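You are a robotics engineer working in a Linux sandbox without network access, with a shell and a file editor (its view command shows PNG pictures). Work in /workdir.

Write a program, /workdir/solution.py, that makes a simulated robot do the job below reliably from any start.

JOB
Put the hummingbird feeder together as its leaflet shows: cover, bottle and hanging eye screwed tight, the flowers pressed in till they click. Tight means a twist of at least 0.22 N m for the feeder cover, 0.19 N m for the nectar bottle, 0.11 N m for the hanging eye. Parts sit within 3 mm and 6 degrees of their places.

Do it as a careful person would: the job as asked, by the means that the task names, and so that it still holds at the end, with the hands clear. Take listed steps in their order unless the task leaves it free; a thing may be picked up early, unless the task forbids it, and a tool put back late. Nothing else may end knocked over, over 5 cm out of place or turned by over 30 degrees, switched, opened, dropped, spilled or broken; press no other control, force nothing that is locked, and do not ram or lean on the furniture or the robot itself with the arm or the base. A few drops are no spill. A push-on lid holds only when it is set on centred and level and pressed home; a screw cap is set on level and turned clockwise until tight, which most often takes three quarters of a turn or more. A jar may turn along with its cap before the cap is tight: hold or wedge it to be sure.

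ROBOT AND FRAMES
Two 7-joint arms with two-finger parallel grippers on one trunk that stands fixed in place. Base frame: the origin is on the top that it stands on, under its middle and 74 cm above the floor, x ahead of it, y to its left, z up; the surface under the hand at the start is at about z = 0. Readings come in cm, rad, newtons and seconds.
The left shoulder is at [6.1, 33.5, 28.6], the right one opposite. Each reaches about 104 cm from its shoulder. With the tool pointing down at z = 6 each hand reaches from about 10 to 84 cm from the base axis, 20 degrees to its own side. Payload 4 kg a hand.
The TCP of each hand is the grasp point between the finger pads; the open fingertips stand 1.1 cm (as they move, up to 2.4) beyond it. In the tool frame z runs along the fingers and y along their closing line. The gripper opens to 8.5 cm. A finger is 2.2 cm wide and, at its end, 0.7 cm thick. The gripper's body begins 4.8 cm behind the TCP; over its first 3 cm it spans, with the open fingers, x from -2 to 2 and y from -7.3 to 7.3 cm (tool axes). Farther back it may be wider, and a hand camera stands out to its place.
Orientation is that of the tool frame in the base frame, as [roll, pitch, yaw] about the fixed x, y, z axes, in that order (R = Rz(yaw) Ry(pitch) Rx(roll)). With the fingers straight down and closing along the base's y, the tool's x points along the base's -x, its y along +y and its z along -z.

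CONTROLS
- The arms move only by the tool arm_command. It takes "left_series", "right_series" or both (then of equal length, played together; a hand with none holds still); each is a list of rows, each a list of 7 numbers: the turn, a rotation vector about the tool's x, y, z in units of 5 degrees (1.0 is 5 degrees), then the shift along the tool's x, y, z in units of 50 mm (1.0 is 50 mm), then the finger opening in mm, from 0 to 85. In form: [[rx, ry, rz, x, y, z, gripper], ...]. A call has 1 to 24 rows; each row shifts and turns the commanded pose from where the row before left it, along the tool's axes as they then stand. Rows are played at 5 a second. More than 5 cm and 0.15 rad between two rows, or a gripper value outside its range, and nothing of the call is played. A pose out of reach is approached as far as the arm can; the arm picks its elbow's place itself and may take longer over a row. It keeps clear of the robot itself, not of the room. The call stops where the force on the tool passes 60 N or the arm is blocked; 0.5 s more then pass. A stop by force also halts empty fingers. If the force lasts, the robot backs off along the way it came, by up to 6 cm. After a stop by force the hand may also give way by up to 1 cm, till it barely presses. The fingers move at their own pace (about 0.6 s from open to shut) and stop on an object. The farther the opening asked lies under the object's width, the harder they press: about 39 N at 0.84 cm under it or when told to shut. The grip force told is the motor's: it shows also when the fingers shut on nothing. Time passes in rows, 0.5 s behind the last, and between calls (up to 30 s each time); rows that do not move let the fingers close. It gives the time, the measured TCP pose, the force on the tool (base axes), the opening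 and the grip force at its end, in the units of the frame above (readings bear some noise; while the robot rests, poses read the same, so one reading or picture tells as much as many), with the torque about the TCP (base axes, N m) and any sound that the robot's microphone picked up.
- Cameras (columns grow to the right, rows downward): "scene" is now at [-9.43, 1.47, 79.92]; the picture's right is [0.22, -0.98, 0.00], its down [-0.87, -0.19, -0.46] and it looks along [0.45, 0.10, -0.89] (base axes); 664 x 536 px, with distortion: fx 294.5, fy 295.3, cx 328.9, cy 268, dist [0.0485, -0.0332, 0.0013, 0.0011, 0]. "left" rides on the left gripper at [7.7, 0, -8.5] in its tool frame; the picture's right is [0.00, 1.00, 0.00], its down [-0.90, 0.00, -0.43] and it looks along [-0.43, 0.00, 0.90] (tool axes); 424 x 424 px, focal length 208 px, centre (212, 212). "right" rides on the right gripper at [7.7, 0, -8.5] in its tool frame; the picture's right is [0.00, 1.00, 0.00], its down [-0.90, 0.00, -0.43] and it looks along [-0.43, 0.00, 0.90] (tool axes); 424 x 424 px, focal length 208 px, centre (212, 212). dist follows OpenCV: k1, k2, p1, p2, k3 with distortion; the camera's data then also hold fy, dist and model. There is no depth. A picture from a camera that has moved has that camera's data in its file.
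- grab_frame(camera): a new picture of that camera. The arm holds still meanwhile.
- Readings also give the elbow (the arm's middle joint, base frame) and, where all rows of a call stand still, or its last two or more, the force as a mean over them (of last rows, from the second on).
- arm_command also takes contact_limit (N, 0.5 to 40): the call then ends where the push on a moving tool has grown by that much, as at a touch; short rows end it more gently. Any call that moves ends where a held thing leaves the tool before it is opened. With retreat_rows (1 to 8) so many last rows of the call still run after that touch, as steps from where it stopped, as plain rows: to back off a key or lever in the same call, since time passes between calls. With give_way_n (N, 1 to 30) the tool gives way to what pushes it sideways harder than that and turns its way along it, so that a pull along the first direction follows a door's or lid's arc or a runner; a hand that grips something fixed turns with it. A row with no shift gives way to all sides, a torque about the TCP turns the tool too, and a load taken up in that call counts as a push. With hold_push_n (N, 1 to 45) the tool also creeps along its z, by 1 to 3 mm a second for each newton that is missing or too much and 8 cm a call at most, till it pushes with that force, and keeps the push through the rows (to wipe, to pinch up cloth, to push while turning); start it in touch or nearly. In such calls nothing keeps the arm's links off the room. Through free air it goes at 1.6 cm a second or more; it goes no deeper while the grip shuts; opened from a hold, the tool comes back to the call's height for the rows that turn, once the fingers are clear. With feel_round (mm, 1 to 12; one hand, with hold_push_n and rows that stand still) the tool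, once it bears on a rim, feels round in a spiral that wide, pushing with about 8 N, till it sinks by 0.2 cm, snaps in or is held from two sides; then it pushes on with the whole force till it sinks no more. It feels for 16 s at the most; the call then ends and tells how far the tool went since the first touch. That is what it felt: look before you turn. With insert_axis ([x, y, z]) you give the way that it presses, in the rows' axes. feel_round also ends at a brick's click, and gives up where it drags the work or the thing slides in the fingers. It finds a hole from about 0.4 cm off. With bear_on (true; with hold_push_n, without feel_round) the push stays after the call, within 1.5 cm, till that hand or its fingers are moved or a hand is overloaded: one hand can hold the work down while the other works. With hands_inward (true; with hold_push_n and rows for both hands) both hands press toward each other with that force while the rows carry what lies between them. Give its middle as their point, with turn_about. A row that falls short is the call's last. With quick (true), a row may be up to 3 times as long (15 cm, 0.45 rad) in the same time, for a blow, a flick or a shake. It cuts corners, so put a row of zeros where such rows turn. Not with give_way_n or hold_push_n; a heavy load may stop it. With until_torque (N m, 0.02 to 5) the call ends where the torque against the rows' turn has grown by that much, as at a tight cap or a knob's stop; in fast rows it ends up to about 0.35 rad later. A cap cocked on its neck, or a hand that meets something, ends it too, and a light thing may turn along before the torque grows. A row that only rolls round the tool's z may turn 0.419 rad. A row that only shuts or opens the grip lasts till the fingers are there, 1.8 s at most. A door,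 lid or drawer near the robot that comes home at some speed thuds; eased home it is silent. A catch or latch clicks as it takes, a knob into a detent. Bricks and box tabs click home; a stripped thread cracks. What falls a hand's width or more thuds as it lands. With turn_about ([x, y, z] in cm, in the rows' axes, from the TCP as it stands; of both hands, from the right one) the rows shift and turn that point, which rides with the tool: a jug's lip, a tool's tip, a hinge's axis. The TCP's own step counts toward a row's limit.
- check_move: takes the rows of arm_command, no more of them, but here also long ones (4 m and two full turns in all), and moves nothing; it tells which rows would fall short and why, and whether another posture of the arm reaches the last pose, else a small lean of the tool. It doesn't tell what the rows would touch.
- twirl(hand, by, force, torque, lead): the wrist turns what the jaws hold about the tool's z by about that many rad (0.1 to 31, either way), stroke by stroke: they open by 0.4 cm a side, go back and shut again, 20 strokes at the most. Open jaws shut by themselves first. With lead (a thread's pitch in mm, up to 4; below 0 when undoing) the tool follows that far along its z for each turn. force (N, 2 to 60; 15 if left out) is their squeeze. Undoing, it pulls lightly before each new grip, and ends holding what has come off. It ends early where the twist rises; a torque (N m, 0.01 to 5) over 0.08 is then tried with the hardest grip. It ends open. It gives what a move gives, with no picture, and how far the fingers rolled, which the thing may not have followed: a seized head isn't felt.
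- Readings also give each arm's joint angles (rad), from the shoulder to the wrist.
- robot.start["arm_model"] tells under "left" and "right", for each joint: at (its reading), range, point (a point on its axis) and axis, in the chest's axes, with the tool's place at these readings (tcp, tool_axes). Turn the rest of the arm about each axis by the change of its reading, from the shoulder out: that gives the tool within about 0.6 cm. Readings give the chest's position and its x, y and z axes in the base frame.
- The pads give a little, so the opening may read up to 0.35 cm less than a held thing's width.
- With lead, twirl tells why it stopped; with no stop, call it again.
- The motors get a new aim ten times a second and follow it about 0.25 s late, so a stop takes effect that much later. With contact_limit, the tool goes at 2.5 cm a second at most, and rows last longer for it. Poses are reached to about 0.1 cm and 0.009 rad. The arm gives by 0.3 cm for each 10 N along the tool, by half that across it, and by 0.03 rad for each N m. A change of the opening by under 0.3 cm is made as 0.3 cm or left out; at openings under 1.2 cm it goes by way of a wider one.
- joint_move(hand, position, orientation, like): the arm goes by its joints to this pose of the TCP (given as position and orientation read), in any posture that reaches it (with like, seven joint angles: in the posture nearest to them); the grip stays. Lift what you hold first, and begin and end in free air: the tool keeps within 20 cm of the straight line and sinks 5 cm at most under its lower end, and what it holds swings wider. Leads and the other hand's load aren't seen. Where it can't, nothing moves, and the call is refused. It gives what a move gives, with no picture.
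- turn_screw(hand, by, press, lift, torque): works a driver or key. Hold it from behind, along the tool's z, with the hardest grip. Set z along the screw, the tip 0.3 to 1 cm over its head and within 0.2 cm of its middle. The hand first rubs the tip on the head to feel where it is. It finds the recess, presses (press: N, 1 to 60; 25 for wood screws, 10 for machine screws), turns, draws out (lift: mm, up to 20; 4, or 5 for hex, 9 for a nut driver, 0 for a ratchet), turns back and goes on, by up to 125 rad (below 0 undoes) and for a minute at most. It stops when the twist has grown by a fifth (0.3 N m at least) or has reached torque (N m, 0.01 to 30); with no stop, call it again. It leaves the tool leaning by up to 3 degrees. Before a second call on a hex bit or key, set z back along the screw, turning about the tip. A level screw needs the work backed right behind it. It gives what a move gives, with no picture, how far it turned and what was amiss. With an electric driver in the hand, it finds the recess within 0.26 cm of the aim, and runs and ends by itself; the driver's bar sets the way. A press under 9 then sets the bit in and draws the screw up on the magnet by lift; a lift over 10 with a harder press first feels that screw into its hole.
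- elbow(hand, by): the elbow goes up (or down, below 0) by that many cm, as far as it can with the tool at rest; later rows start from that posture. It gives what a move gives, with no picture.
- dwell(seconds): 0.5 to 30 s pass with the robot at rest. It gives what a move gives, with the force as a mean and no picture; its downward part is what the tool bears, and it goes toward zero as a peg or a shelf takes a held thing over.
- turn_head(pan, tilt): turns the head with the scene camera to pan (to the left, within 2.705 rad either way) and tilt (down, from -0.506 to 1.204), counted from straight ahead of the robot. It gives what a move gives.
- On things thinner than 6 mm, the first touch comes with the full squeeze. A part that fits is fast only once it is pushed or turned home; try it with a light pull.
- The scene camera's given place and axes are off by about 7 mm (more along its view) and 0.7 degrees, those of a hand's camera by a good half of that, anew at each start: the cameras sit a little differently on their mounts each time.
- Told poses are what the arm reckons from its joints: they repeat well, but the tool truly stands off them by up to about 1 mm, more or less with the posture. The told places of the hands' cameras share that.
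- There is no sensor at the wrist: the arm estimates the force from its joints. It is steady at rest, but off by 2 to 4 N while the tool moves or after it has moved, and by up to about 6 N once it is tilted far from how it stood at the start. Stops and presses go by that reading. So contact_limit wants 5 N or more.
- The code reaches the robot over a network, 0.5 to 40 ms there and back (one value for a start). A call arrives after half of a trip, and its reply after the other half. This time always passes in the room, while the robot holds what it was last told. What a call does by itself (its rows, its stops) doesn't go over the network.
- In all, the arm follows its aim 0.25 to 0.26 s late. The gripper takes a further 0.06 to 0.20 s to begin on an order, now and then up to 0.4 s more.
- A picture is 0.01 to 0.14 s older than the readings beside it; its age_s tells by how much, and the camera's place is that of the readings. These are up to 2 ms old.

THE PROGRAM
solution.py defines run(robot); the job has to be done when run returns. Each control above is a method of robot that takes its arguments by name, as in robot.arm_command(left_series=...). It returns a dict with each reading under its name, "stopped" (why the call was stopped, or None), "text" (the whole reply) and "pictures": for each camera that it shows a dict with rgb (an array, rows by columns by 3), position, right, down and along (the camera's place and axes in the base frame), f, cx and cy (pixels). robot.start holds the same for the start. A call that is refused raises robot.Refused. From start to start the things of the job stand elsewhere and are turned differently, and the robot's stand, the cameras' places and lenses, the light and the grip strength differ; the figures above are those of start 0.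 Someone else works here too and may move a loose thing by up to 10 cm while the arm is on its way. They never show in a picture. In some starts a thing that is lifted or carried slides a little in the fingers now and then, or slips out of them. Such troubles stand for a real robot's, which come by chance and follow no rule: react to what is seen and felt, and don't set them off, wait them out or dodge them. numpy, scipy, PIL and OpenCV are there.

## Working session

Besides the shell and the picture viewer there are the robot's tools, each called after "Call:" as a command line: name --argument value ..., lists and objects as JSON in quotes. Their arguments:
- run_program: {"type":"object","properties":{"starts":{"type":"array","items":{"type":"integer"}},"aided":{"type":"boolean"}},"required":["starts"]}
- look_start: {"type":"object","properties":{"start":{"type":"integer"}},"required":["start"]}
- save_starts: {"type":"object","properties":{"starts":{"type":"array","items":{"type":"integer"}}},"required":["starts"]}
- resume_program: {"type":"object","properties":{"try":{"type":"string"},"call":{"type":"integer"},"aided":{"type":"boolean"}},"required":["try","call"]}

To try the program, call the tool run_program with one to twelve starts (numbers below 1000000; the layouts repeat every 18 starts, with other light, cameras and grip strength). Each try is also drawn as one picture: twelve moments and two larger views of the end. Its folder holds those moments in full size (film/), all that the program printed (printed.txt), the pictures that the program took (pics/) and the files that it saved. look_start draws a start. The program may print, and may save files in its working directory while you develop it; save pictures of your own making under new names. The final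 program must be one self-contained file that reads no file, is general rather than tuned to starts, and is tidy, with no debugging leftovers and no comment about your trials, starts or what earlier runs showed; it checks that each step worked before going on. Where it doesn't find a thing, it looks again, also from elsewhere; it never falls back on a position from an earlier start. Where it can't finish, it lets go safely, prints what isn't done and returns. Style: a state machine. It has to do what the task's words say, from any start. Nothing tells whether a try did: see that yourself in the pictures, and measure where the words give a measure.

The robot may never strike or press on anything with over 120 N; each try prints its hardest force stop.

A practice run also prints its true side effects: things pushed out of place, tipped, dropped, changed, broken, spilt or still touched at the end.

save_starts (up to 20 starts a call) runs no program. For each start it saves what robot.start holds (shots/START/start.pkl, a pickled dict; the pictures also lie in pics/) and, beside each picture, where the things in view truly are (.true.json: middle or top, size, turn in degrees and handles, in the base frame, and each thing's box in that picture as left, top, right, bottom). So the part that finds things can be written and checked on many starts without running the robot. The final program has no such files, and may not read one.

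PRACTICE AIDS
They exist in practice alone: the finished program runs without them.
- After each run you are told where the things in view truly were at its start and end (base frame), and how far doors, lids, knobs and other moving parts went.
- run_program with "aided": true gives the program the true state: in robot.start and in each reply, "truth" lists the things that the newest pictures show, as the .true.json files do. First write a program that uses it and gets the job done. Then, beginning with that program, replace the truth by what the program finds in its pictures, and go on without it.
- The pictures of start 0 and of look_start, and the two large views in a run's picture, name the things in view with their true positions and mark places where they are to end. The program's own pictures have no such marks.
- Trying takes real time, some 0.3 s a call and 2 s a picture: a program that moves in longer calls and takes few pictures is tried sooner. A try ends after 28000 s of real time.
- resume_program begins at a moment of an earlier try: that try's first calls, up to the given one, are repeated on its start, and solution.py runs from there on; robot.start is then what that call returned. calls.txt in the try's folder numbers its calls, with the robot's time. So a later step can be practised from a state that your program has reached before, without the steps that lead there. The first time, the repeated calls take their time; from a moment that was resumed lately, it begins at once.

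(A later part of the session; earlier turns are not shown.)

```bash
cd /workdir && cat src/d_finding.py src/e_scene.py
```

```text
# ---------------------------------------------------------------- the parts

@dataclass
class Rest:
    """A way in which a part can lie: its lean, a point on its axis and that point's height over the support,
    the inner and outer radius of the patch of colour that it then shows, and the turns worth trying."""
    lean: float
    anchor: float
    height: float
    band: tuple
    turns: np.ndarray = (0.0,)

    def pose(self, spot, support, turn):
        R = rot(UP * turn) @ rot([self.lean, 0, 0])
        return Pose(vec(*spot[:2], support + self.height) - R[:, 2] * self.anchor, R)


FIFTH_ROUND = np.arange(8) * TURN / 40
ALL_ROUND = np.arange(24) * TURN / 24


@dataclass(eq=False)
class Grasp:
    """A way to hold a part: at `height` on its axis, with the tool tilted from that axis and rolled round it.
    The point held lies `depth` behind the fingertips, `aside` of the pads' middle and `outward` of the axis."""
    height: float
    width: float
    opening: float
    tilt: float
    depth: float
    aside: float = 0.0
    cost: float = 0.0
    rolls: np.ndarray = tuple(ALL_ROUND)
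    outward: float = 0.0

    @property
    def release(self):
        return min(self.opening, self.width + 1.2)

    def tool(self, roll):
        """The tool's pose in the part's frame."""
        R = tool_axes(roll, self.tilt)
        return Pose(UP * self.height + R @ [self.aside, self.outward, self.depth - finger_tip(self.width)], R)


def both_ways(height, width, opening, *ways):
    """Grasps from rows of tilt, depth, aside and cost, with the camera on the high side or on the low side."""
    return [Grasp(height, width, opening, sign * tilt, depth, sign * aside, cost + 0.1 * (sign < 0))
            for tilt, depth, aside, cost in ways for sign in ((1, -1) if tilt else (1,))]


@dataclass(eq=False)
class Kind:
    """A kind of part. `profile` holds the top and the radius of each of its sections; a kind that `tips`
    may rest askew on an edge or turn between the fingers; `marks` are the colours that it is known by."""
    name: str
    shape: list
    colour: int
    profile: list
    rests: list
    grasps: list = ()
    least_score: float = 0.35
    tips: bool = True
    marks: tuple = range(HIDDEN)

    @property
    def length(self):
        return self.profile[-1][0]

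    @property
    def radius(self):
        return max(radius for _, radius in self.profile)

    @property
    def rims(self):
        """Points on the part's outside, in its own frame."""
        lows = [0] + [top for top, _ in self.profile]
        return np.vstack([heading(ALL_ROUND[::2]) * radius + UP * z for low, (top, radius) in zip(lows, self.profile)
                          for z in np.linspace(low, top, 2 + int((top - low) / 4))])


BASIN = Kind('nectar basin', BASIN_SHAPE, RED, [(0.6, 6.3), (3.4, 5.7)], [Rest(0, 2, 2, (0, 6.3))], tips=False)
RING = Kind('perch ring', RING_SHAPE, RED, [(1, 8.5)], [Rest(0, 0.7, 0.7, (5.7, 8.5), FIFTH_ROUND)],
            [Grasp(0.6, 0.72, 1.4, 0, 0.25, rolls=HOLE_ANGLES + TURN / 10 + side * np.pi / 2, outward=side * 8.15)
             for side in (1, -1)])
COVER = Kind('feeder cover', COVER_SHAPE, RED, [(1.4, 6.25), (3.4, 2.1)], [Rest(0, 1.2, 1.2, (0, 6.3), FIFTH_ROUND)],
             both_ways(2.6, 4.2, 6, (0, 0.85, 0, 0), (0.35, 0.6, 0.3, 2)))
FLOWER = Kind('flower', FLOWER_SHAPE, YELLOW, [(1.15, 0.35), (2.4, 1.25)],
              [Rest(0, 2.3, 2.3, (0, 0.6)), Rest(1.07, 0.6, 0.58, (0, 0.6), ALL_ROUND),
               Rest(np.pi / 2, 0.6, 1.2, (0, 0.6), ALL_ROUND), Rest(np.pi, 0.5, 1.9, (0, 0.6))],
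              both_ways(1.98, 2.45, 3.7, (0, 0.45, 0, 0), (0.3, 0.4, 0.6, 0.3), (0.55, 0.36, 0.68, 0.6),
                        (0.8, 0.33, 0.68, 1), (0.85, 0.35, -0.2, 1.5), (1.1, 0.45, 0, 1.5), (1.35, 0.6, 0, 2),
                        (1.57, 0.7, 0, 2), (1.95, 0.5, 0.2, 2.5), (2.35, 0.3, 0, 3)), 0.3, False)
BOTTLE = Kind('nectar bottle', BOTTLE_SHAPE, RED, [(2.2, 1.55), (13.25, 2.88), (16.7, 0.3)],
              [Rest(0, 13, 13, (0, 2.9)), Rest(np.pi / 2, 12.65, 2.85, (0, 1.2), ALL_ROUND)],
              both_ways(12.65, 5.75, 7.6, (0, 1.8, 0, 0))
              + [grasp for height, cost in ((8.2, 1), (6.6, 1.2), (10, 1.4)) for grasp in both_ways(
                  height, 5.65, 7.2, (1.1, 0.9, 0, cost), (1.33, 0.9, 0, cost + 0.1), (1.57, 0.9, 0, cost + 0.2))
                 + both_ways(height, 5.65, 7.2, (1.9, 0.9, 0, cost + 0.8))], 0.17)
MOAT = Kind('ant moat', MOAT_SHAPE, RED, [(2.2, 2.7)],
            [Rest(0, 1.6, 1.6, (0, 2.7)), Rest(1.48, 1.1, 2.6, (0, 2), ALL_ROUND), Rest(np.pi, 1.1, 1.1, (0, 2.7))],
            both_ways(1.5, 5.35, 6.8, (0, 0.9, 0, 0), (0.35, 0.8, 0.2, 0.4), (0.75, 0.7, 0.3, 1), (1.0, 0.7, 0.3, 1.5),
                      (1.57, 0.9, 0, 2), (2.35, 0.6, 0, 2.5)))
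EYE = Kind('hanging eye', EYE_SHAPE, BRASS, [(1.9, 0.8), (4.8, 1.5)],
           [Rest(0, 2.4, 2.4, (0, 1.5), ALL_ROUND[:12]), Rest(1.76, 2.4, 0.7, (0, 2), ALL_ROUND)],
           [Grasp(3.3, 0.63, 4.2, tilt, 0.9 - abs(tilt), cost=abs(tilt), rolls=(0, np.pi)) for tilt in (0, 0.4, -0.4)]
           + both_ways(0.8, 1.58, 3.2, (1.57, 0.6, 0, 1), (1.4, 0.45, -0.1, 1.1), (1.76, 0.6, 0, 1.2),
                       (1.57, 0.4, 0, 1.5), (2.0, 0.35, 0, 2)), 0.42)
SLEEVE_FLOOR = 0.2
HOLDER = Kind('holder', HOLDER_SHAPE, WHITE, [(1.5, 2.1)], [Rest(0, 1.5, 1.5, (1.6, 2.2))], (), 0.15, False)
SLEEVE = Kind('sleeve', SLEEVE_SHAPE, WHITE, [(1.3, 0.95)], [Rest(0, 1.3, 1.3, (0, 0.9))], (), 0.15, False)


@dataclass(eq=False)
class Part:
    kind: Kind
    pose: Pose
    score: float = 0.0

    @property
    def middle(self):
        return self.pose.place(UP * self.kind.length / 2)

    @property
    def thing(self):
        return self.kind.shape, self.pose

    @property
    def blocks(self):
        """Upright cylinders that cover the part."""
        blocks, low, slope = [], 0, np.sin(self.pose.lean)
        for top, radius in self.kind.profile:
            steps = np.linspace(low, top, 2 + int((top - low) * slope / radius))
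            blocks += [block(point, point[2] + radius * slope, radius=radius) for point in self.pose.place(np.outer(steps, UP))]
            low = top
        return blocks


# ---------------------------------------------------------------- finding things

def mosaic(views, colour, xs, ys, height, known=()):
    """How well the level plane at this height matches the colour, where no known thing hides it."""
    grid = np.stack([*np.meshgrid(xs, ys, indexing='ij'), np.full((len(xs), len(ys)), height)], -1)
    total, count = np.zeros((2, len(xs), len(ys)))
    for view in views:
        pixels = view.project(grid)
        hidden = cv2.dilate((view.paint(known)[0] > 0).astype(np.float32), np.ones((3, 3)))
        seen = view.inside(pixels) * (1 - sample(hidden, pixels))
        total, count = total + seen * sample(view.colours[colour], pixels), count + seen
    return total / np.maximum(count, 1)


def spots(views, colour, band, height, area, known):
    """The places at which a round patch or a band of the colour stands out, the clearest first."""
    cell = 0.25
    xs, ys = (np.arange(low, high, cell) for low, high in zip(*area))
    steps = np.arange(-int((band[1] + 1.6) / cell), int((band[1] + 1.6) / cell) + 1) * cell
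    radii = np.hypot(*np.meshgrid(steps, steps))
    patch = (radii >= band[0]) & (radii <= band[1])
    border = ((radii > band[1] + 0.5) & (radii < band[1] + 1.6)) | (radii < band[0] - 0.7)
    response = cv2.filter2D(mosaic(views, colour, xs, ys, height, known), -1,
                            patch / patch.sum() - border / border.sum(), borderType=cv2.BORDER_CONSTANT)
    peaks = np.argwhere((response >= cv2.dilate(response, np.ones((9, 9)))) & (response > 0.06))
    return [vec(xs[i], ys[j]) for i, j in sorted(peaks, key=lambda peak: -response[tuple(peak)])]


def clearest(views, part, count):
    """The views that show most of the part."""
    def worth(view):
        pixels = view.project(part.pose.place(part.kind.rims))
        columns, rows = np.clip(pixels, 0, view.size - 1).astype(int).T
        return np.mean(view.inside(pixels) & ~view.blind[rows, columns]) ** 2 / np.linalg.norm(view.pose.p - part.middle)
    return [view for view in sorted(views, key=worth, reverse=True)[:count] if worth(view) > 0.003]


def likeness(thing, views, others=(), marks=range(HIDDEN)):
    """How well the views show the thing's colours where they should be: 1 is perfect."""
    results = [view.contrast([thing, *others]) for view in views]
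    means = [np.average([result[colour][0] for result in results if colour in result],
                        weights=[result[colour][1] for result in results if colour in result])
             for colour in marks if any(colour in result for result in results)]
    return (np.mean(means) + np.min(means)) / 2 if means else 0.0


class Table:
    """The board, what is fixed on it, and the zones round it that the arms keep out of."""

    def __init__(self, views):
        xs, ys = np.arange(0, 75, 0.25), np.arange(-50, 75, 0.25)
        teal = mosaic(views, TEAL, xs, ys, BOARD_TOP)
        inner, outer = (cv2.boxFilter(teal, -1, tuple((8 * (BOARD_HALF[::-1] + rim) + 1).astype(int)), normalize=False,
                                      borderType=cv2.BORDER_CONSTANT) for rim in (0, 1))
        i, j = np.unravel_index((2 * inner - outer).argmax(), teal.shape)
        self.board, share = fit(BOARD_SHAPE, Pose(vec(xs[i], ys[j], BOARD_TOP), np.eye(3)), [1, 1, *[1e-3] * 4], views)
        if share < 0.05:
            raise Setback('the board is not in sight')
        self.leaflet, _ = fit(LEAFLET_SHAPE, self.board.moved(vec(17.7, 0, -BOARD_TOP)), [0.1, 3, *[1e-3] * 4], views,
                              reaches=(30, 20, 10, 5, 3))
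        self.holder = Part(HOLDER, self.board.moved(vec(11.5, -30, 0)))
        self.sleeves = [Part(SLEEVE, self.board.moved(vec(-7.05, 12.5 + 5 * k, 0))) for k in range(5)]
        x, y = self.board.p[:2]
        self.surroundings = [block((x, y + 50), 11.5, (19, 13.3)), block((x + 8, y - 47), 4.5, (12, 11)),
                             block((x - 11.9, y - 44), 3.3, (4.6, 6.5))]
        self.surroundings += [block(self.leaflet.p + [z / 2 + 10, 0, 0], z + 3, (10, 21)) for z in range(0, 27, 3)]
        self.blocks = self.surroundings + [block((x, y), BOARD_TOP, BOARD_HALF), block((x + 2.5, y - 31), 2.5, radius=0.3)]

    def support(self, point, kind=None):
        """The height of what bears a part at this point."""
        if kind is FLOWER and any(flat_distance(point, sleeve.middle) < 0.5 for sleeve in self.sleeves):
            return BOARD_TOP + SLEEVE_FLOOR
        return BOARD_TOP if (np.abs(point[:2] - self.board.p[:2]) < BOARD_HALF).all() else TABLE_TOP

    def is_open(self, spot):
        return clearance(np.array([[*spot[:2], 1.0, 0.0]]), self.surroundings) > 0


def measure(part, views, table, others=(), reaches=(8, 5, 3, 2)):
    """Fits the part near its pose; it is taken to rest flat wherever the pictures agree with that."""
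    kind = part.kind
    rest = min(kind.rests, key=lambda rest: abs(rest.lean - part.pose.lean))
    shape, to_anchor = shifted(kind.shape, -UP * rest.anchor), Pose(UP * rest.anchor, np.eye(3))
    start = part.pose @ to_anchor
    across = np.cross(UP, start.axis) if 0.5 < rest.lean < 2.5 else start.R[:, 0]
    flat = rest.pose(start.p, table.support(start.p, kind), bearing(across)) @ to_anchor
    firm_spread = [2, 2, 0.03, 0.005, 0.005, 0.5]
    loose, share = fit(shape, flat, [2, 2, 0.6, 0.2, 0.2, 0.5] if kind.tips else firm_spread, views, others,
                       start if kind.tips else flat, reaches=reaches)
    flat = Pose(vec(*loose.p[:2], table.support(loose.p, kind) + rest.height), flat.R)
    firm, firm_share = fit(shape, flat, firm_spread, views, others, loose, reaches=(4, 3, 2))
    pose, share = (loose, share) if kind.tips and share > firm_share + 0.08 else (firm, firm_share)
    pose = pose @ to_anchor.inverse()
    return Part(kind, pose, likeness((kind.shape, pose), views, others, kind.marks) * (0.5 + share / 2))


def search(kind, views, table, known, area, count=6):
    """The parts of this kind that the views show in the area, the clearest first."""
    found, scenery = [], [part.thing for part in known] + [(LEAFLET_SHAPE, table.leaflet)]
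    for rest in kind.rests:
        height = rest.height + 0.6 + 0.5 * kind.radius * np.sin(rest.lean)
        for spot in list(filter(table.is_open, spots(views, kind.colour, rest.band, height, area, scenery)))[:count]:
            guesses = [Part(kind, rest.pose(spot, table.support(spot, kind), turn)) for turn in rest.turns]
            near = clearest(views, guesses[0], 3)
            others = [part.thing for part in known if flat_distance(part.middle, spot) < 22]
            guesses.sort(key=lambda guess: -likeness(guess.thing, near[:2], others))
            found += [measure(guess, near, table, others) for guess in guesses[:2] if near]
    found = sorted((part for part in found if part.score > kind.least_score),
                   key=lambda part: 0.03 * part.pose.lean - part.score)
    return [part for k, part in enumerate(found)
            if all(flat_distance(part.middle, better.middle) > 1.5 * kind.radius for better in found[:k])]


def around(point, reach):
    return point[:2] - reach, point[:2] + reach


# ---------------------------------------------------------------- the feeder and what lies about

@dataclass
class Joint:
    """Where a part sits on the feeder: the height of its foot over the basin's when it is set on and when it is
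    home, how much higher it stops if it misses, how far off it may be, and the turns that take it home."""
    set_on: float
    home: float
    entry: float
    play: float
    turns: float = 0.0


JOINTS = {RING: Joint(0.6, 0.6, 2.8, 0.15),
          COVER: Joint(2.9, 2.4, 0.5, 0.14, 1.0),
          FLOWER: Joint(2.6, 2.6, 1.2, 0.0),
          BOTTLE: Joint(4.55, 3.85, 1.25, 0.14, 2.3),
          MOAT: Joint(17.1, 17.1, 3.45, 0.13),
          EYE: Joint(19.9, 19.3, 0.65, 0.12, 6.0)}
STACK = RING, COVER, BOTTLE, MOAT, EYE
SEEN_IN_SEAT = 0.5
WHOLE_TABLE = (0, -50), (72, 66)


@dataclass(eq=False)
class Seat:
    """A place to put a part: a point of its axis (`anchor`) goes to `offset` in the carrier's frame."""
    carrier: Part
    offset: np.ndarray
    entry: float = 0.0
    play: float = 0.0
    lean: float = 0.0
    anchor: float = 0.0
    hole: int = None

    @property
    def azimuths(self):
        return ALL_ROUND + (0 if self.hole is None else bearing(self.carrier.pose.R @ self.offset))

    def tool(self, held, azimuth):
        """The tool's pose that puts a part here which has the pose `held` in the tool's frame."""
        tilt = np.arctan2(held.axis[0], -held.axis[2])
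        R = tool_axes(azimuth, tilt - np.sign(tilt) * self.lean)
        if self.lean == 0:
            R = rot(np.cross(R @ held.axis, UP)) @ R
        return Pose(self.carrier.pose.place(self.offset) - R @ held.place(UP * self.anchor), R)


class Scene:
    """What is known of the things on the table. `mounted` tells for each kind of part on the feeder how many
    turns it has been given, `flowers` for each filled hole whether its flower is pressed home."""

    def __init__(self):
        self.table = None
        self.feeder = None
        self.mounted = {}
        self.tight = set()
        self.flowers = {}
        self.loose = []

    def blocks(self, without=None):
        if self.feeder is None:
            return [block((30, 0), 18, (40, 90))] + [block((58 + z / 2, 0), z + 7, (10, 90)) for z in (14, 21)]
        parts = [self.feeder, self.table.holder, *self.table.sleeves, *self.loose]
        parts += [self.on_feeder(FLOWER, hole) for hole in self.flowers]
        return self.table.blocks + [b for part in parts if part is not without for b in part.blocks]

    def things(self, near, without=None):
        """What else may show in a picture of this place."""
        parts = [self.feeder, self.table.holder, *self.table.sleeves, *self.loose]
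        return [part.thing for part in parts
                if part is not without and flat_distance(part.middle, near) < 9 + part.kind.radius + part.middle[2]]

    def height(self, kind):
        joint = JOINTS[kind]
        turns = joint.turns if kind in self.tight else self.mounted.get(kind, 0)
        return np.interp(turns, (0, joint.turns), (joint.set_on, joint.home))

    def seat(self, kind, hole=None):
        joint = JOINTS[kind]
        beside = 0 if hole is None else heading(HOLE_ANGLES[hole]) * HOLE_RING
        return Seat(self.feeder, UP * self.height(kind) + beside, joint.entry, joint.play, hole=hole)

    def on_feeder(self, kind, hole=None):
        return Part(kind, self.feeder.pose @ Pose(self.seat(kind, hole).offset, np.eye(3)))

    def feeder_kind(self, without=None):
        """The basin with what is on it so far."""
        shape, profile = list(BASIN_SHAPE), list(BASIN.profile)
        lid = sum((HOLE_SHAPES[hole] for hole in range(5) if hole not in self.flowers), LID_SHAPE)
        bottle = [(HIDDEN, points) for _, points in GLASS_SHAPE] + CAP_SHAPE + STUD_SHAPE * (MOAT not in self.mounted)
        for kind, pieces in zip(STACK, (HOOPS_SHAPE, lid, bottle, MOAT_SHAPE, [(HIDDEN, EYE_SHAPE[0][1])])):
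            if kind in self.mounted and kind is not without:
                shape += shifted(pieces, UP * self.height(kind))
                profile += [(self.height(kind) + top, radius) for top, radius in kind.profile]
        for hole in self.flowers if without is not FLOWER else ():
            shape += shifted(BLOSSOM_SHAPE, self.seat(FLOWER, hole).offset)
        turns = np.arange(40) * TURN / 40 if 0 < len(self.flowers) < 5 else FIFTH_ROUND
        rest = Rest(0, 2, 2, (0, max(radius for _, radius in profile)), turns if COVER in self.mounted else (0.0,))
        return Kind('feeder', shape, RED, sorted(profile), [rest], (), 0.25, False, (RED,))

    def mount(self, kind, turns=0.0):
        """Notes that the part is on the feeder and has been given so many turns, or with None that it is not."""
        self.mounted = {other: given for other, given in {**self.mounted, kind: turns}.items() if given is not None}
        self.feeder.kind = self.feeder_kind()

    def plant(self, hole, pressed):
        """Notes that the hole holds a flower, or with None that it does not."""
        self.flowers = {other: state for other, state in {**self.flowers, hole: pressed}.items() if state is not None}
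        self.feeder.kind = self.feeder_kind()

    def relocate(self, part, views):
        """Brings the pose of a part, the feeder or a fixture up to date; tells how far it has moved."""
        others, turns = self.things(part.middle, part), [0.0]
        if part is self.feeder:
            turns = wrap(np.array(part.kind.rests[0].turns), TURN if 0 < len(self.flowers) < 5 else TURN / 5)
        turn = max(turns, key=lambda turn: likeness((part.kind.shape, part.pose.turned(UP * turn)), views, others)
                   - 0.02 * abs(turn))
        found = measure(Part(part.kind, part.pose.turned(UP * turn)), views, self.table, others)
        if found.score < max(part.kind.least_score, 0.6 * part.score) and part.kind not in (HOLDER, SLEEVE):
            known = [other for other in [self.feeder, *self.loose] if other is not part]
            found = max([found] + search(part.kind, views[-1:], self.table, known, around(part.middle, 20), 3),
                        key=lambda candidate: candidate.score)
        if found.score < part.kind.least_score:
            raise Setback(f'the {part.kind.name} is not where it was')
        moved = np.linalg.norm(found.middle - part.middle) + 2 * np.linalg.norm(found.pose.axis - part.pose.axis)
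        part.pose, part.score = found.pose, found.score
        return moved

    def find_mounted(self, kind, views):
        """The part as the views show it in its seat; its score is the share of its contour that they confirm."""
        guess, others = self.on_feeder(kind).pose, [(self.feeder_kind(kind).shape, self.feeder.pose)]
        shape = CAP_SHAPE if kind is BOTTLE else kind.shape
        turns = (0.0,) if kind is COVER else kind.rests[0].turns
        guess = max((guess.turned(UP * turn) for turn in turns), key=lambda pose: likeness((shape, pose), views, others))
        return Part(kind, *fit(shape, guess, [0.06, 0.06, 0.2, 0.015, 0.015, 0.3], views, others))

    def read_feeder(self, views):
        """Corrects what is noted of the feeder: a part may have fallen off it, or into its seat."""
        self.relocate(self.feeder, views)
        for kind in STACK:
            if kind not in self.tight:
                there = self.find_mounted(kind, views).score > SEEN_IN_SEAT
                self.mount(kind, self.mounted.get(kind, 0.0) if there else None)
            if kind not in self.mounted:
                break
        others = [(self.feeder_kind(FLOWER).shape, self.feeder.pose)]
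        for hole in range(5) if COVER in self.tight else ():
            blossom = BLOSSOM_SHAPE, self.on_feeder(FLOWER, hole).pose
            seen = [view.contrast([blossom, *others]).get(YELLOW, (0, 0)) for view in views]
            shown = [contrast for contrast, pixels in seen if pixels > 20]
            if shown:
                self.plant(hole, self.flowers.get(hole, False) if max(shown) > 0.25 else None)

    def find_feeder(self, views):
        self.table = Table(views)
        feeders = search(self.feeder.kind, views, self.table, [], around(self.feeder.middle, 18), 3)
        if not feeders:
            raise Setback('the feeder is not in sight')
        self.feeder.pose = min(feeders, key=lambda found: flat_distance(found.middle, self.feeder.middle)).pose

    def take_stock(self, views):
        """Finds the parts that are still to go on the feeder; tells whether all of them were seen."""
        self.loose = []
        wanted = {kind: 5 - len(self.flowers) if kind is FLOWER else int(kind not in self.mounted)
                  for kind in (RING, COVER, BOTTLE, MOAT, FLOWER, EYE)}
        for kind, count in wanted.items():
            if count:
                known = [self.feeder, *self.loose]
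                self.loose += search(kind, views, self.table, known, WHOLE_TABLE, 5 + 2 * count)[:count]
        return len(self.loose) == sum(wanted.values())

    def stands(self, part):
        """Seats away from the feeder in which a part of this kind stands upright."""
        if part.kind is BOTTLE:
            return [Seat(self.table.holder, 0 * UP, 1.5, 0.25)]
        if part.kind is FLOWER:
            return [Seat(sleeve, SLEEVE_FLOOR * UP, 1.1, 0.12) for sleeve in self.table.sleeves[1:] if all(
                flat_distance(other.middle, sleeve.middle) > (1 if other is part else other.kind.radius + 2.5)
                for other in [self.feeder, *self.loose])]
        return [] if part.kind is EYE else self.free_spots(part, part.kind.rests[0])

    def beds(self, part):
        """Seats in which a part of this kind lies on its side."""
        return self.free_spots(part, part.kind.rests[1]) if len(part.kind.rests) > 1 else []

    def free_spots(self, part, rest):
        """The two roomiest places on the board, for the part at this rest."""
        board, kind = self.table.board, part.kind
        grid = corners(np.arange(-8, 9, 2), np.arange(-26, 27, 2), (0,))
        blocks = [b for b in self.blocks(part) if b[5] > BOARD_TOP] + [block(self.feeder.middle, 9, radius=9)]
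        spheres = np.c_[board.place(grid) + [0, 0, 0.1], np.zeros(len(grid))][:, None]
        room = np.minimum(clearance(spheres + [0, 0, 99, 0], [(*b[:5], 200) for b in blocks]),
                          (BOARD_HALF - np.abs(grid[:, :2])).min(1)) - max(kind.radius, np.sin(rest.lean) * kind.length / 2)
        first = room.argmax()
        second = np.where(flat_distance(grid, grid[first]) > 12, room, -9).argmax()
        anchor = kind.length / 2 if rest.lean else 0
        height = rest.height + (anchor - rest.anchor) * np.cos(rest.lean)
        return [Seat(Part(None, board), grid[k] + UP * height, lean=rest.lean, anchor=anchor)
                for k in (first, second) if room[k] > 0.5]
```

```bash
cd /workdir && cat src/f_hands.py
```

```text
# ---------------------------------------------------------------- taking, putting, pressing and screwing

CARRY_HEIGHT = 5.0
LOOK_OFFSETS = vec(-3.5, 0, -7), vec(0, 0, -7), vec(2, 0, -5.5), vec(0, 0, -4.5)
CLOSE_LOOK = vec(0, 0, -2.8)
TIGHT_TORQUE = 0.45


@dataclass
class Plan:
    cost: float
    arm: Arm
    part: Part
    grasp: Grasp
    roll: float
    seats: list = ()

    @property
    def tool(self):
        return self.part.pose @ self.grasp.tool(self.roll)


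@dataclass
class Hold:
    """A part in a hand, with its pose in the tool's frame."""
    arm: Arm
    part: Part
    grasp: Grasp
    pose: Pose
    view: View = None

    @property
    def thing(self):
        return self.part.kind.shape, self.arm.pose @ self.pose


def load_of(kind, held):
    return np.c_[held.place(kind.rims), np.zeros(len(kind.rims))]


def backed(pose, offset):
    return pose @ Pose(offset, np.eye(3))


def search_pattern(step, toward, count=30):
    """Offsets round a guess, nearest first, reaching farther along the line of sight than across it."""
    grid = np.array([(i + j % 2 / 2, j * 0.87) for i in range(-6, 7) for j in range(-3, 4)]) * step
    grid = grid[np.argsort(np.hypot(grid[:, 0], 1.7 * grid[:, 1]))][:count]
    return np.outer(grid[:, 0], heading(toward)) + np.outer(grid[:, 1], heading(toward + np.pi / 2))


class Hands:
    """The two arms. One works at a time while the other is parked."""

    def __init__(self, robot, scene):
        self.link, self.scene = Link(robot), scene
        self.arms = [Arm(self.link, side, scene.blocks) for side in ('left', 'right')]
        self.arms[0].other, self.arms[1].other = self.arms[::-1]
        self.hold = None
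        self.failures = []

    # ---- looking

    def view_from(self, arm, poses, costs=0):
        """A picture from the cheapest of the poses that the arm gets to."""
        arm.other.park()
        arm.opening = 8.5
        costs = costs + arm.rate(poses, self.scene.blocks(), 8.5)
        for k in [k for k in np.argsort(costs)[:4] if np.isfinite(costs[k])]:
            try:
                arm.travel(poses[k])
                return [arm.look()]
            except NoWay:
                continue
        return []

    def view_of(self, arm, point, distance, azimuth=None):
        """A picture of the point from above."""
        turned = wrap(ALL_ROUND - (bearing(arm.pose.R[:, 0]) if azimuth is None else azimuth))
        poses = [backed(Pose(point, tool_axes(around, tilt)), vec(-1, 0, -distance)) for tilt in (0, 0.3) for around in ALL_ROUND]
        return self.view_from(arm, poses, np.r_[abs(turned), abs(turned) + 1] * (0.3 if azimuth is None else 2))

    def views_of_feeder(self, kind=None):
        """Pictures of the feeder from two sides, or of one of the parts on it."""
        arm, scene = min(self.arms, key=lambda arm: arm.is_parked), self.scene
        top = scene.on_feeder(kind).middle if kind else scene.feeder.pose.place(UP * max(scene.feeder.kind.length, 9))
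        first = bearing(arm.pose.R[:, 0])
        return [view for turn in (0, 2.6) for view in self.view_of(arm, top, 11, first + turn)]

    # ---- planning

    @contextmanager
    def trying(self, arm, tool):
        """Notes the tool's pose if what is done there fails, so that other poses are preferred from then on."""
        try:
            yield
        except Setback:
            self.failures.append((arm, tool))
            raise

    def distrust(self, arm, tools):
        return np.array([sum(other is arm and np.linalg.norm(tool.p - failed.p) < 2.5
                             and np.trace(tool.R @ failed.R.T) > 2.9 for other, failed in self.failures)
                         for tool in tools])

    def ways_down(self, arm, kind, grasp, held, seats, blocks, margin=0.1):
        """Costs, seats and azimuths at which the arm can put a part down and leave it, the cheapest first."""
        ways = [(seat, azimuth) for seat in seats for azimuth in seat.azimuths]
        tools = [seat.tool(held, azimuth) for seat, azimuth in ways]
        costs = arm.rate(tools, blocks, grasp.release, margin=margin) + self.distrust(arm, tools)
        free = np.flatnonzero(np.isfinite(costs))
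        if len(free):
            hovers = [tools[k].moved(UP * (ways[k][0].entry + 2.2)) for k in free]
            costs[free] += arm.rate(hovers, blocks, grasp.width, load_of(kind, held), margin)
            retreats = [backed(tools[k], LOOK_OFFSETS[3]) for k in free]
            costs[free] += 0.3 * arm.rate(retreats, blocks, grasp.release, margin=margin)
        return [(costs[k], *ways[k]) for k in np.argsort(costs) if np.isfinite(costs[k])]

    def ways_to_grip(self, arm, part, grasp, blocks):
        """Plans to reach the part with this grasp, the cheapest first."""
        tools = [part.pose @ grasp.tool(roll) for roll in grasp.rolls]
        costs = arm.rate(tools, blocks, grasp.opening) + self.distrust(arm, tools)
        if np.isfinite(costs).any():
            for poses in ([backed(tool, LOOK_OFFSETS[3]) for tool in tools], [tool.moved(4 * UP) for tool in tools]):
                costs += 0.3 * arm.rate(poses, blocks, grasp.opening)
        costs += [4 * abs(tool.R[2, 1]) + 0.04 * np.linalg.norm(rotvec(tool.R @ arm.pose.R.T)) for tool in tools]
        costs += grasp.cost + 0.25 * arm.is_parked
        return [Plan(costs[k], arm, part, grasp, grasp.rolls[k]) for k in np.argsort(costs)[:3] if np.isfinite(costs[k])]

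    def plans(self, part, seats):
        """Plans to take the part to one of the seats, the cheapest first."""
        plans, blocks = [], self.scene.blocks(part)
        for grasp in sorted(part.kind.grasps, key=lambda grasp: grasp.cost):
            if not seats or (plans and grasp.cost > plans[0].cost):
                break
            for arm in self.arms:
                grips = self.ways_to_grip(arm, part, grasp, blocks)
                downs = grips and self.ways_down(arm, part.kind, grasp, grasp.tool(0).inverse(), seats, blocks)
                plans += [replace(plan, cost=plan.cost + downs[0][0], seats=seats) for plan in grips if downs]
            plans.sort(key=lambda plan: plan.cost)
        return plans

    # ---- taking

    def approach(self, plans, then=()):
        """Brings a hand over the part by the first plan that has a free way; gives that plan and a picture."""
        for plan in plans[:6]:
            arm, tool = plan.arm, plan.tool
            arm.other.park()
            arm.opening = plan.grasp.opening
            lookouts = [backed(tool, offset) for offset in LOOK_OFFSETS]
            costs = arm.rate(lookouts, self.scene.blocks(), arm.opening) + 0.4 * np.arange(len(lookouts))
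            try:
                if np.isfinite(costs).any():
                    arm.travel(lookouts[costs.argmin()], [backed(tool, CLOSE_LOOK), tool, *map(tool.moved, then)])
                    if arm.can_play([tool]):
                        return plan, arm.look()
            except NoWay:
                pass
            self.failures.append((arm, tool))
        raise Setback('no arm gets to the part')

    def close_on(self, plan, tool):
        """Lowers the open fingers round the part and shuts them."""
        arm = plan.arm
        arm.settle(backed(tool, CLOSE_LOOK), 0.08)
        if arm.touch(tool, 8, 0.4) and np.linalg.norm(arm.pose.p - tool.p) > 0.35:
            raise Setback(f'the fingers met something at the {plan.part.kind.name}')
        arm.settle(tool)
        arm.set_opening(0)
        if abs(arm.gap - plan.grasp.width + 0.05) > 0.4:
            missed = f'the fingers shut to {arm.gap} cm at the {plan.part.kind.name}'
            arm.set_opening(plan.grasp.opening)
            raise Setback(missed)

    def take(self, plans):
        """Picks the part up. Gives the plan that was used, or None if the part turns out to lie otherwise."""
        plan, view = self.approach(plans, [4 * UP])
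        arm, part, views = plan.arm, plan.part, [view]
        for closer in (True, False):
            tool = plan.tool
            if self.scene.relocate(part, views) > 1.0:
                return None
            plan.roll = min(plan.grasp.rolls if part.kind is RING or len(plan.grasp.rolls) == 2 else np.arange(360) * TURN / 360,
                            key=lambda roll: -np.trace((part.pose @ plan.grasp.tool(roll)).R @ tool.R.T))
            if closer:
                arm.go(backed(plan.tool, CLOSE_LOOK))
                views.append(arm.look())
        if not np.isfinite(arm.rate([plan.tool], self.scene.blocks(part), arm.opening - 0.4, margin=-0.1)[0]):
            return None
        with self.trying(arm, plan.tool):
            self.close_on(plan, plan.tool)
        self.scene.loose.remove(part)
        self.hold = Hold(arm, part, plan.grasp, plan.grasp.tool(plan.roll).inverse())
        arm.load = load_of(part.kind, self.hold.pose)
        arm.shift(UP * max(CARRY_HEIGHT - part.pose.place(part.kind.rims)[:, 2].min(), 3), 1.5)
        self.look_at_held(0.1 if part.kind.tips and part.pose.lean > 0.2 else 0.015)
        return plan

    def look_at_held(self, tipping=0.015):
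        """Finds how the part sits between the fingers, where it may have slid; gives the rest of the picture."""
        hold = self.hold
        view, kind, grasp = hold.arm.look(), hold.part.kind, hold.grasp
        pinch = Pose(hold.pose.inverse().place([-grasp.aside, 0, finger_tip(grasp.width) - grasp.depth]), np.eye(3))
        shape, prior = shifted(kind.shape, -pinch.p), view.tool @ hold.pose @ pinch
        across, others = view.tool.R[:, 1], self.scene.things(prior.p)
        axes = block_diag(*(np.c_[unit(np.cross(across, along)), across, along] for along in (UP, prior.axis)))
        firm, firm_share = fit(shape, prior, [0.1, 0.03, 0.04, 0.005, tipping, 0.15], [view], others,
                               axes=axes, reaches=(7, 4, 3, 2))
        slid, share = fit(shape, prior, [0.15, 0.04, 0.4, 0.005, 0.2 if kind.tips else tipping, 0.15], [view], others,
                          axes=axes, reaches=(22, 14, 8, 5, 3, 2))
        hold.pose = view.tool.inverse() @ (slid if share > firm_share + 0.12 else firm) @ pinch.inverse()
        hold.view, hold.arm.load = view, load_of(kind, hold.pose)
        return view.without(hold.thing)

    # ---- putting

    def carry(self, seats):
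        """Takes the held part to just above one of the seats; gives the seat and the tool's pose there."""
        hold, scene = self.hold, self.scene
        arm, facing = hold.arm, bearing(np.cross(UP, hold.arm.pose.R[:, 1]))
        for _ in range(3):
            ways = self.ways_down(arm, hold.part.kind, hold.grasp, hold.pose, seats, scene.blocks(), -0.1)
            for _, seat, azimuth in sorted(ways, key=lambda way: way[0] + 0.1 * abs(wrap(way[2] - facing)))[:6]:
                tool = seat.tool(hold.pose, azimuth)
                hover = tool.moved(UP * (seat.entry + 2.2))
                try:
                    arm.travel(self.lookout(seat, hover), [hover, tool])
                    if arm.can_play([hover, tool]):
                        break
                except NoWay:
                    pass
                self.failures.append((arm, tool))
            else:
                raise Setback(f'no way to put the {hold.part.kind.name} down')
            if seat.carrier.kind is None:
                return seat, tool
            views = [self.look_at_held()]
            if scene.relocate(seat.carrier, views) < 1.5:
                arm.go(seat.tool(hold.pose, azimuth).moved(UP * (seat.entry + 1.6)))
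                if scene.relocate(seat.carrier, views + [self.look_at_held()]) < 0.6:
                    return seat, seat.tool(hold.pose, azimuth)
        raise Setback(f'the {seat.carrier.kind.name} keeps moving')

    def lookout(self, seat, hover):
        """The pose near `hover` from which the held part hides least of the seat's carrier."""
        hold = self.hold
        if seat.carrier.kind is None:
            return hover
        shifts = [1.5 * UP] + [heading(angle) * way + UP * (1.5 + way / 5) for way in (4, 8, 13) for angle in ALL_ROUND[::3]]
        poses = [hover.moved(shift) for shift in shifts]
        costs = hold.arm.rate(poses, self.scene.blocks(), hold.grasp.width, hold.arm.load)
        for k in np.flatnonzero(np.isfinite(costs)):
            things = [seat.carrier.thing, (hold.part.kind.shape, poses[k] @ hold.pose)]
            _, _, colours = hold.view.carried_to(poses[k]).contour(things)
            costs[k] += 0.06 * np.linalg.norm(shifts[k]) - np.log(3 + np.bincount(colours, minlength=HIDDEN)).sum()
        return poses[costs.argmin()] if np.isfinite(costs).any() else hover

    def lower_into(self, seat, tool):
        """Lowers the held part until it rests in the seat; where it stops on the rim, feels for the way in."""
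        arm = self.hold.arm
        toward = bearing(self.hold.view.pose.p - (tool @ self.hold.pose).p)
        for offset in search_pattern(seat.play, toward):
            above = tool.moved(offset + UP * (seat.entry + 0.45))
            arm.settle(above)
            touched = arm.touch(above.moved(-UP * (seat.entry + 1.1)), step=0.2)
            height = arm.pose.p[2] - tool.p[2]
            if not touched:
                raise Setback(f'the {self.hold.part.kind.name} found no support')
            if height < max(seat.entry - 1.3, 0.55 * seat.entry) or not seat.entry:
                return
            arm.shift(UP * max(seat.entry + 0.45 - height, 0.3))
        raise Setback(f'the {self.hold.part.kind.name} does not go into its seat')

    def release(self):
        """Opens the fingers and draws the hand back; gives the part where it was left."""
        hold, self.hold = self.hold, None
        arm, left = hold.arm, Part(hold.part.kind, hold.thing[1])
        arm.load = NO_LOAD
        arm.set_opening(hold.grasp.release)
        arm.go(backed(arm.pose, LOOK_OFFSETS[3]), 1.5)
        return left

    def put_aside(self, seats):
        seat, tool = self.carry(seats)
        self.lower_into(seat, tool)
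        self.scene.loose.append(self.release())

    def press_in(self, seat, tool):
        """Presses the held flower into its hole; tells whether it was heard to click."""
        arm, clicks = self.hold.arm, self.link.clicks
        for offset in search_pattern(0.3, bearing(self.hold.view.pose.p - tool.p), 3):
            arm.settle(tool.moved(offset + UP * (seat.entry + 0.5)))
            if not arm.touch(tool.moved(offset - 0.5 * UP), step=0.2):
                raise Setback('the flower did not meet the cover')
            if arm.pose.p[2] - tool.p[2] > seat.entry - 0.3:
                arm.push(15, feel_round=4)
            if arm.pose.p[2] - tool.p[2] < seat.entry - 0.3:
                return self.press_till_click(arm, clicks)
            arm.shift(UP * 0.6)
        raise Setback('the flower does not find its hole')

    def press_till_click(self, arm, clicks):
        """Pushes ever harder until more clicks than these have been heard; tells whether they have."""
        for force in (16, 26, 36, 45):
            if self.link.clicks == clicks:
                arm.push(force)
        return self.link.clicks > clicks

    def press_home(self, flower):
        """Presses a flower that stands in its hole with the shut fingertips."""
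        fingertips = Grasp(FLOWER.length, 0, 0, 0, 0)
        plans = [plan for arm in self.arms for plan in self.ways_to_grip(arm, flower, fingertips, self.blocks_but(flower))]
        plan, _ = self.approach(sorted(plans, key=lambda plan: plan.cost))
        arm, clicks = plan.arm, self.link.clicks
        arm.settle(plan.tool.moved(1.8 * UP))
        arm.touch(plan.tool.moved(-0.4 * UP))
        home = self.press_till_click(arm, clicks) or abs(arm.pose.p[2] - plan.tool.p[2]) < 0.2
        arm.shift(5 * UP)
        if not home:
            raise Setback('the flower does not click in')

    def blocks_but(self, part):
        """The obstacles without those that stand for a part on the feeder."""
        return [b for b in self.scene.blocks()
                if b[5] < part.pose.p[2] + 1.45 or flat_distance(vec(*b[:2]), part.pose.p) > 0.5]

    # ---- screwing

    def grip_mounted(self, kind, blocks):
        """Grips a part that has been set on the feeder from above, and holds it upright; gives the arm."""
        scene, grasp = self.scene, kind.grasps[0]
        plans = [plan for arm in self.arms for plan in self.ways_to_grip(arm, scene.on_feeder(kind), grasp, blocks)]
        plan, view = self.approach(sorted(plans, key=lambda plan: plan.cost - 0.02 * min(
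            flat_distance(plan.arm.chain.points[0], scene.feeder.middle), 40)))
        arm = plan.arm
        if scene.relocate(scene.feeder, [view]) > 1:
            raise Setback('the feeder has been moved')
        arm.go(Pose(backed(plan.tool, CLOSE_LOOK).p, arm.pose.R))
        views = [view, arm.look()]
        scene.relocate(scene.feeder, views)
        part = scene.find_mounted(kind, views)
        if part.score < SEEN_IN_SEAT:
            raise Setback(f'the {kind.name} is not on the feeder')
        tool = max((part.pose @ grasp.tool(roll) for roll in grasp.rolls), key=lambda pose: np.trace(pose.R @ arm.pose.R.T))
        with self.trying(arm, tool):
            self.close_on(plan, tool)
        arm.settle(Pose(vec(*scene.feeder.pose.p[:2], tool.p[2]), tool_axes(bearing(tool.R[:, 0]))), 0.07)
        return arm

    def regrip(self, arm, kind, blocks):
        """Opens the fingers, rolls the hand back and grips again."""
        grasp = kind.grasps[0]
        place = vec(*arm.pose.p[:2], max(arm.pose.p[2], (self.scene.on_feeder(kind).pose @ grasp.tool(0)).p[2]))
        arm.set_opening(grasp.opening)
        back = -arm.roll_room(-TURN - 0.3, blocks)
        back = np.pi * (back // np.pi) if len(grasp.rolls) == 2 else back
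        if back < 1:
            raise Setback(f'no room to turn the {kind.name}')
        arm.run(arm.roll_path(-back))
        arm.settle(Pose(place, tool_axes(bearing(arm.pose.R[:, 0]))), 0.07)
        arm.set_opening(0)
        if abs(arm.gap - grasp.width) > 0.45:
            raise Setback(f'the fingers missed the {kind.name}')

    def screw(self, kind):
        """Turns the part clockwise, stroke by stroke, until the twist stops the hand twice running. The push holds
        the basin by friction, and limits the twist to what makes the basin slip."""
        scene, needed, grasp = self.scene, JOINTS[kind].turns, kind.grasps[0]
        blocks = self.blocks_but(scene.on_feeder(kind))
        arm, most, stalls = self.grip_mounted(kind, blocks), max(scene.mounted[kind], needed) + 1.5, 0
        while stalls < 2 or scene.mounted[kind] < 0.7 * needed:
            if stalls > 3 or scene.mounted[kind] > most:
                raise Setback(f'the {kind.name} ' + ('jams' if stalls else 'does not get tight'))
            if arm.roll_room(1.5, blocks) < 1.2:
                self.regrip(arm, kind, blocks)
            stroke, before = arm.roll_room(TURN + 0.3, blocks) - 0.3, bearing(arm.pose.R[:, 0])
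            push = np.interp(scene.mounted[kind] + stroke / TURN - needed, (-0.5, 0, 1), (8, 11, 17))
            stopped = arm.play([arm.pose] * 2 + arm.roll_path(stroke), hold_push_n=push, until_torque=TIGHT_TORQUE)['stopped']
            gained = (before - bearing(arm.pose.R[:, 0]) + 0.1) % TURN - 0.1 if stopped else stroke
            stalls = (stalls + 1 if gained < 0.9 else 1) if stopped else 0
            scene.mount(kind, scene.mounted[kind] + gained / TURN)
            arm.ease_off()
        arm.set_opening(grasp.opening)
        arm.shift(UP * (kind.length - grasp.height + grasp.depth + 2))
```

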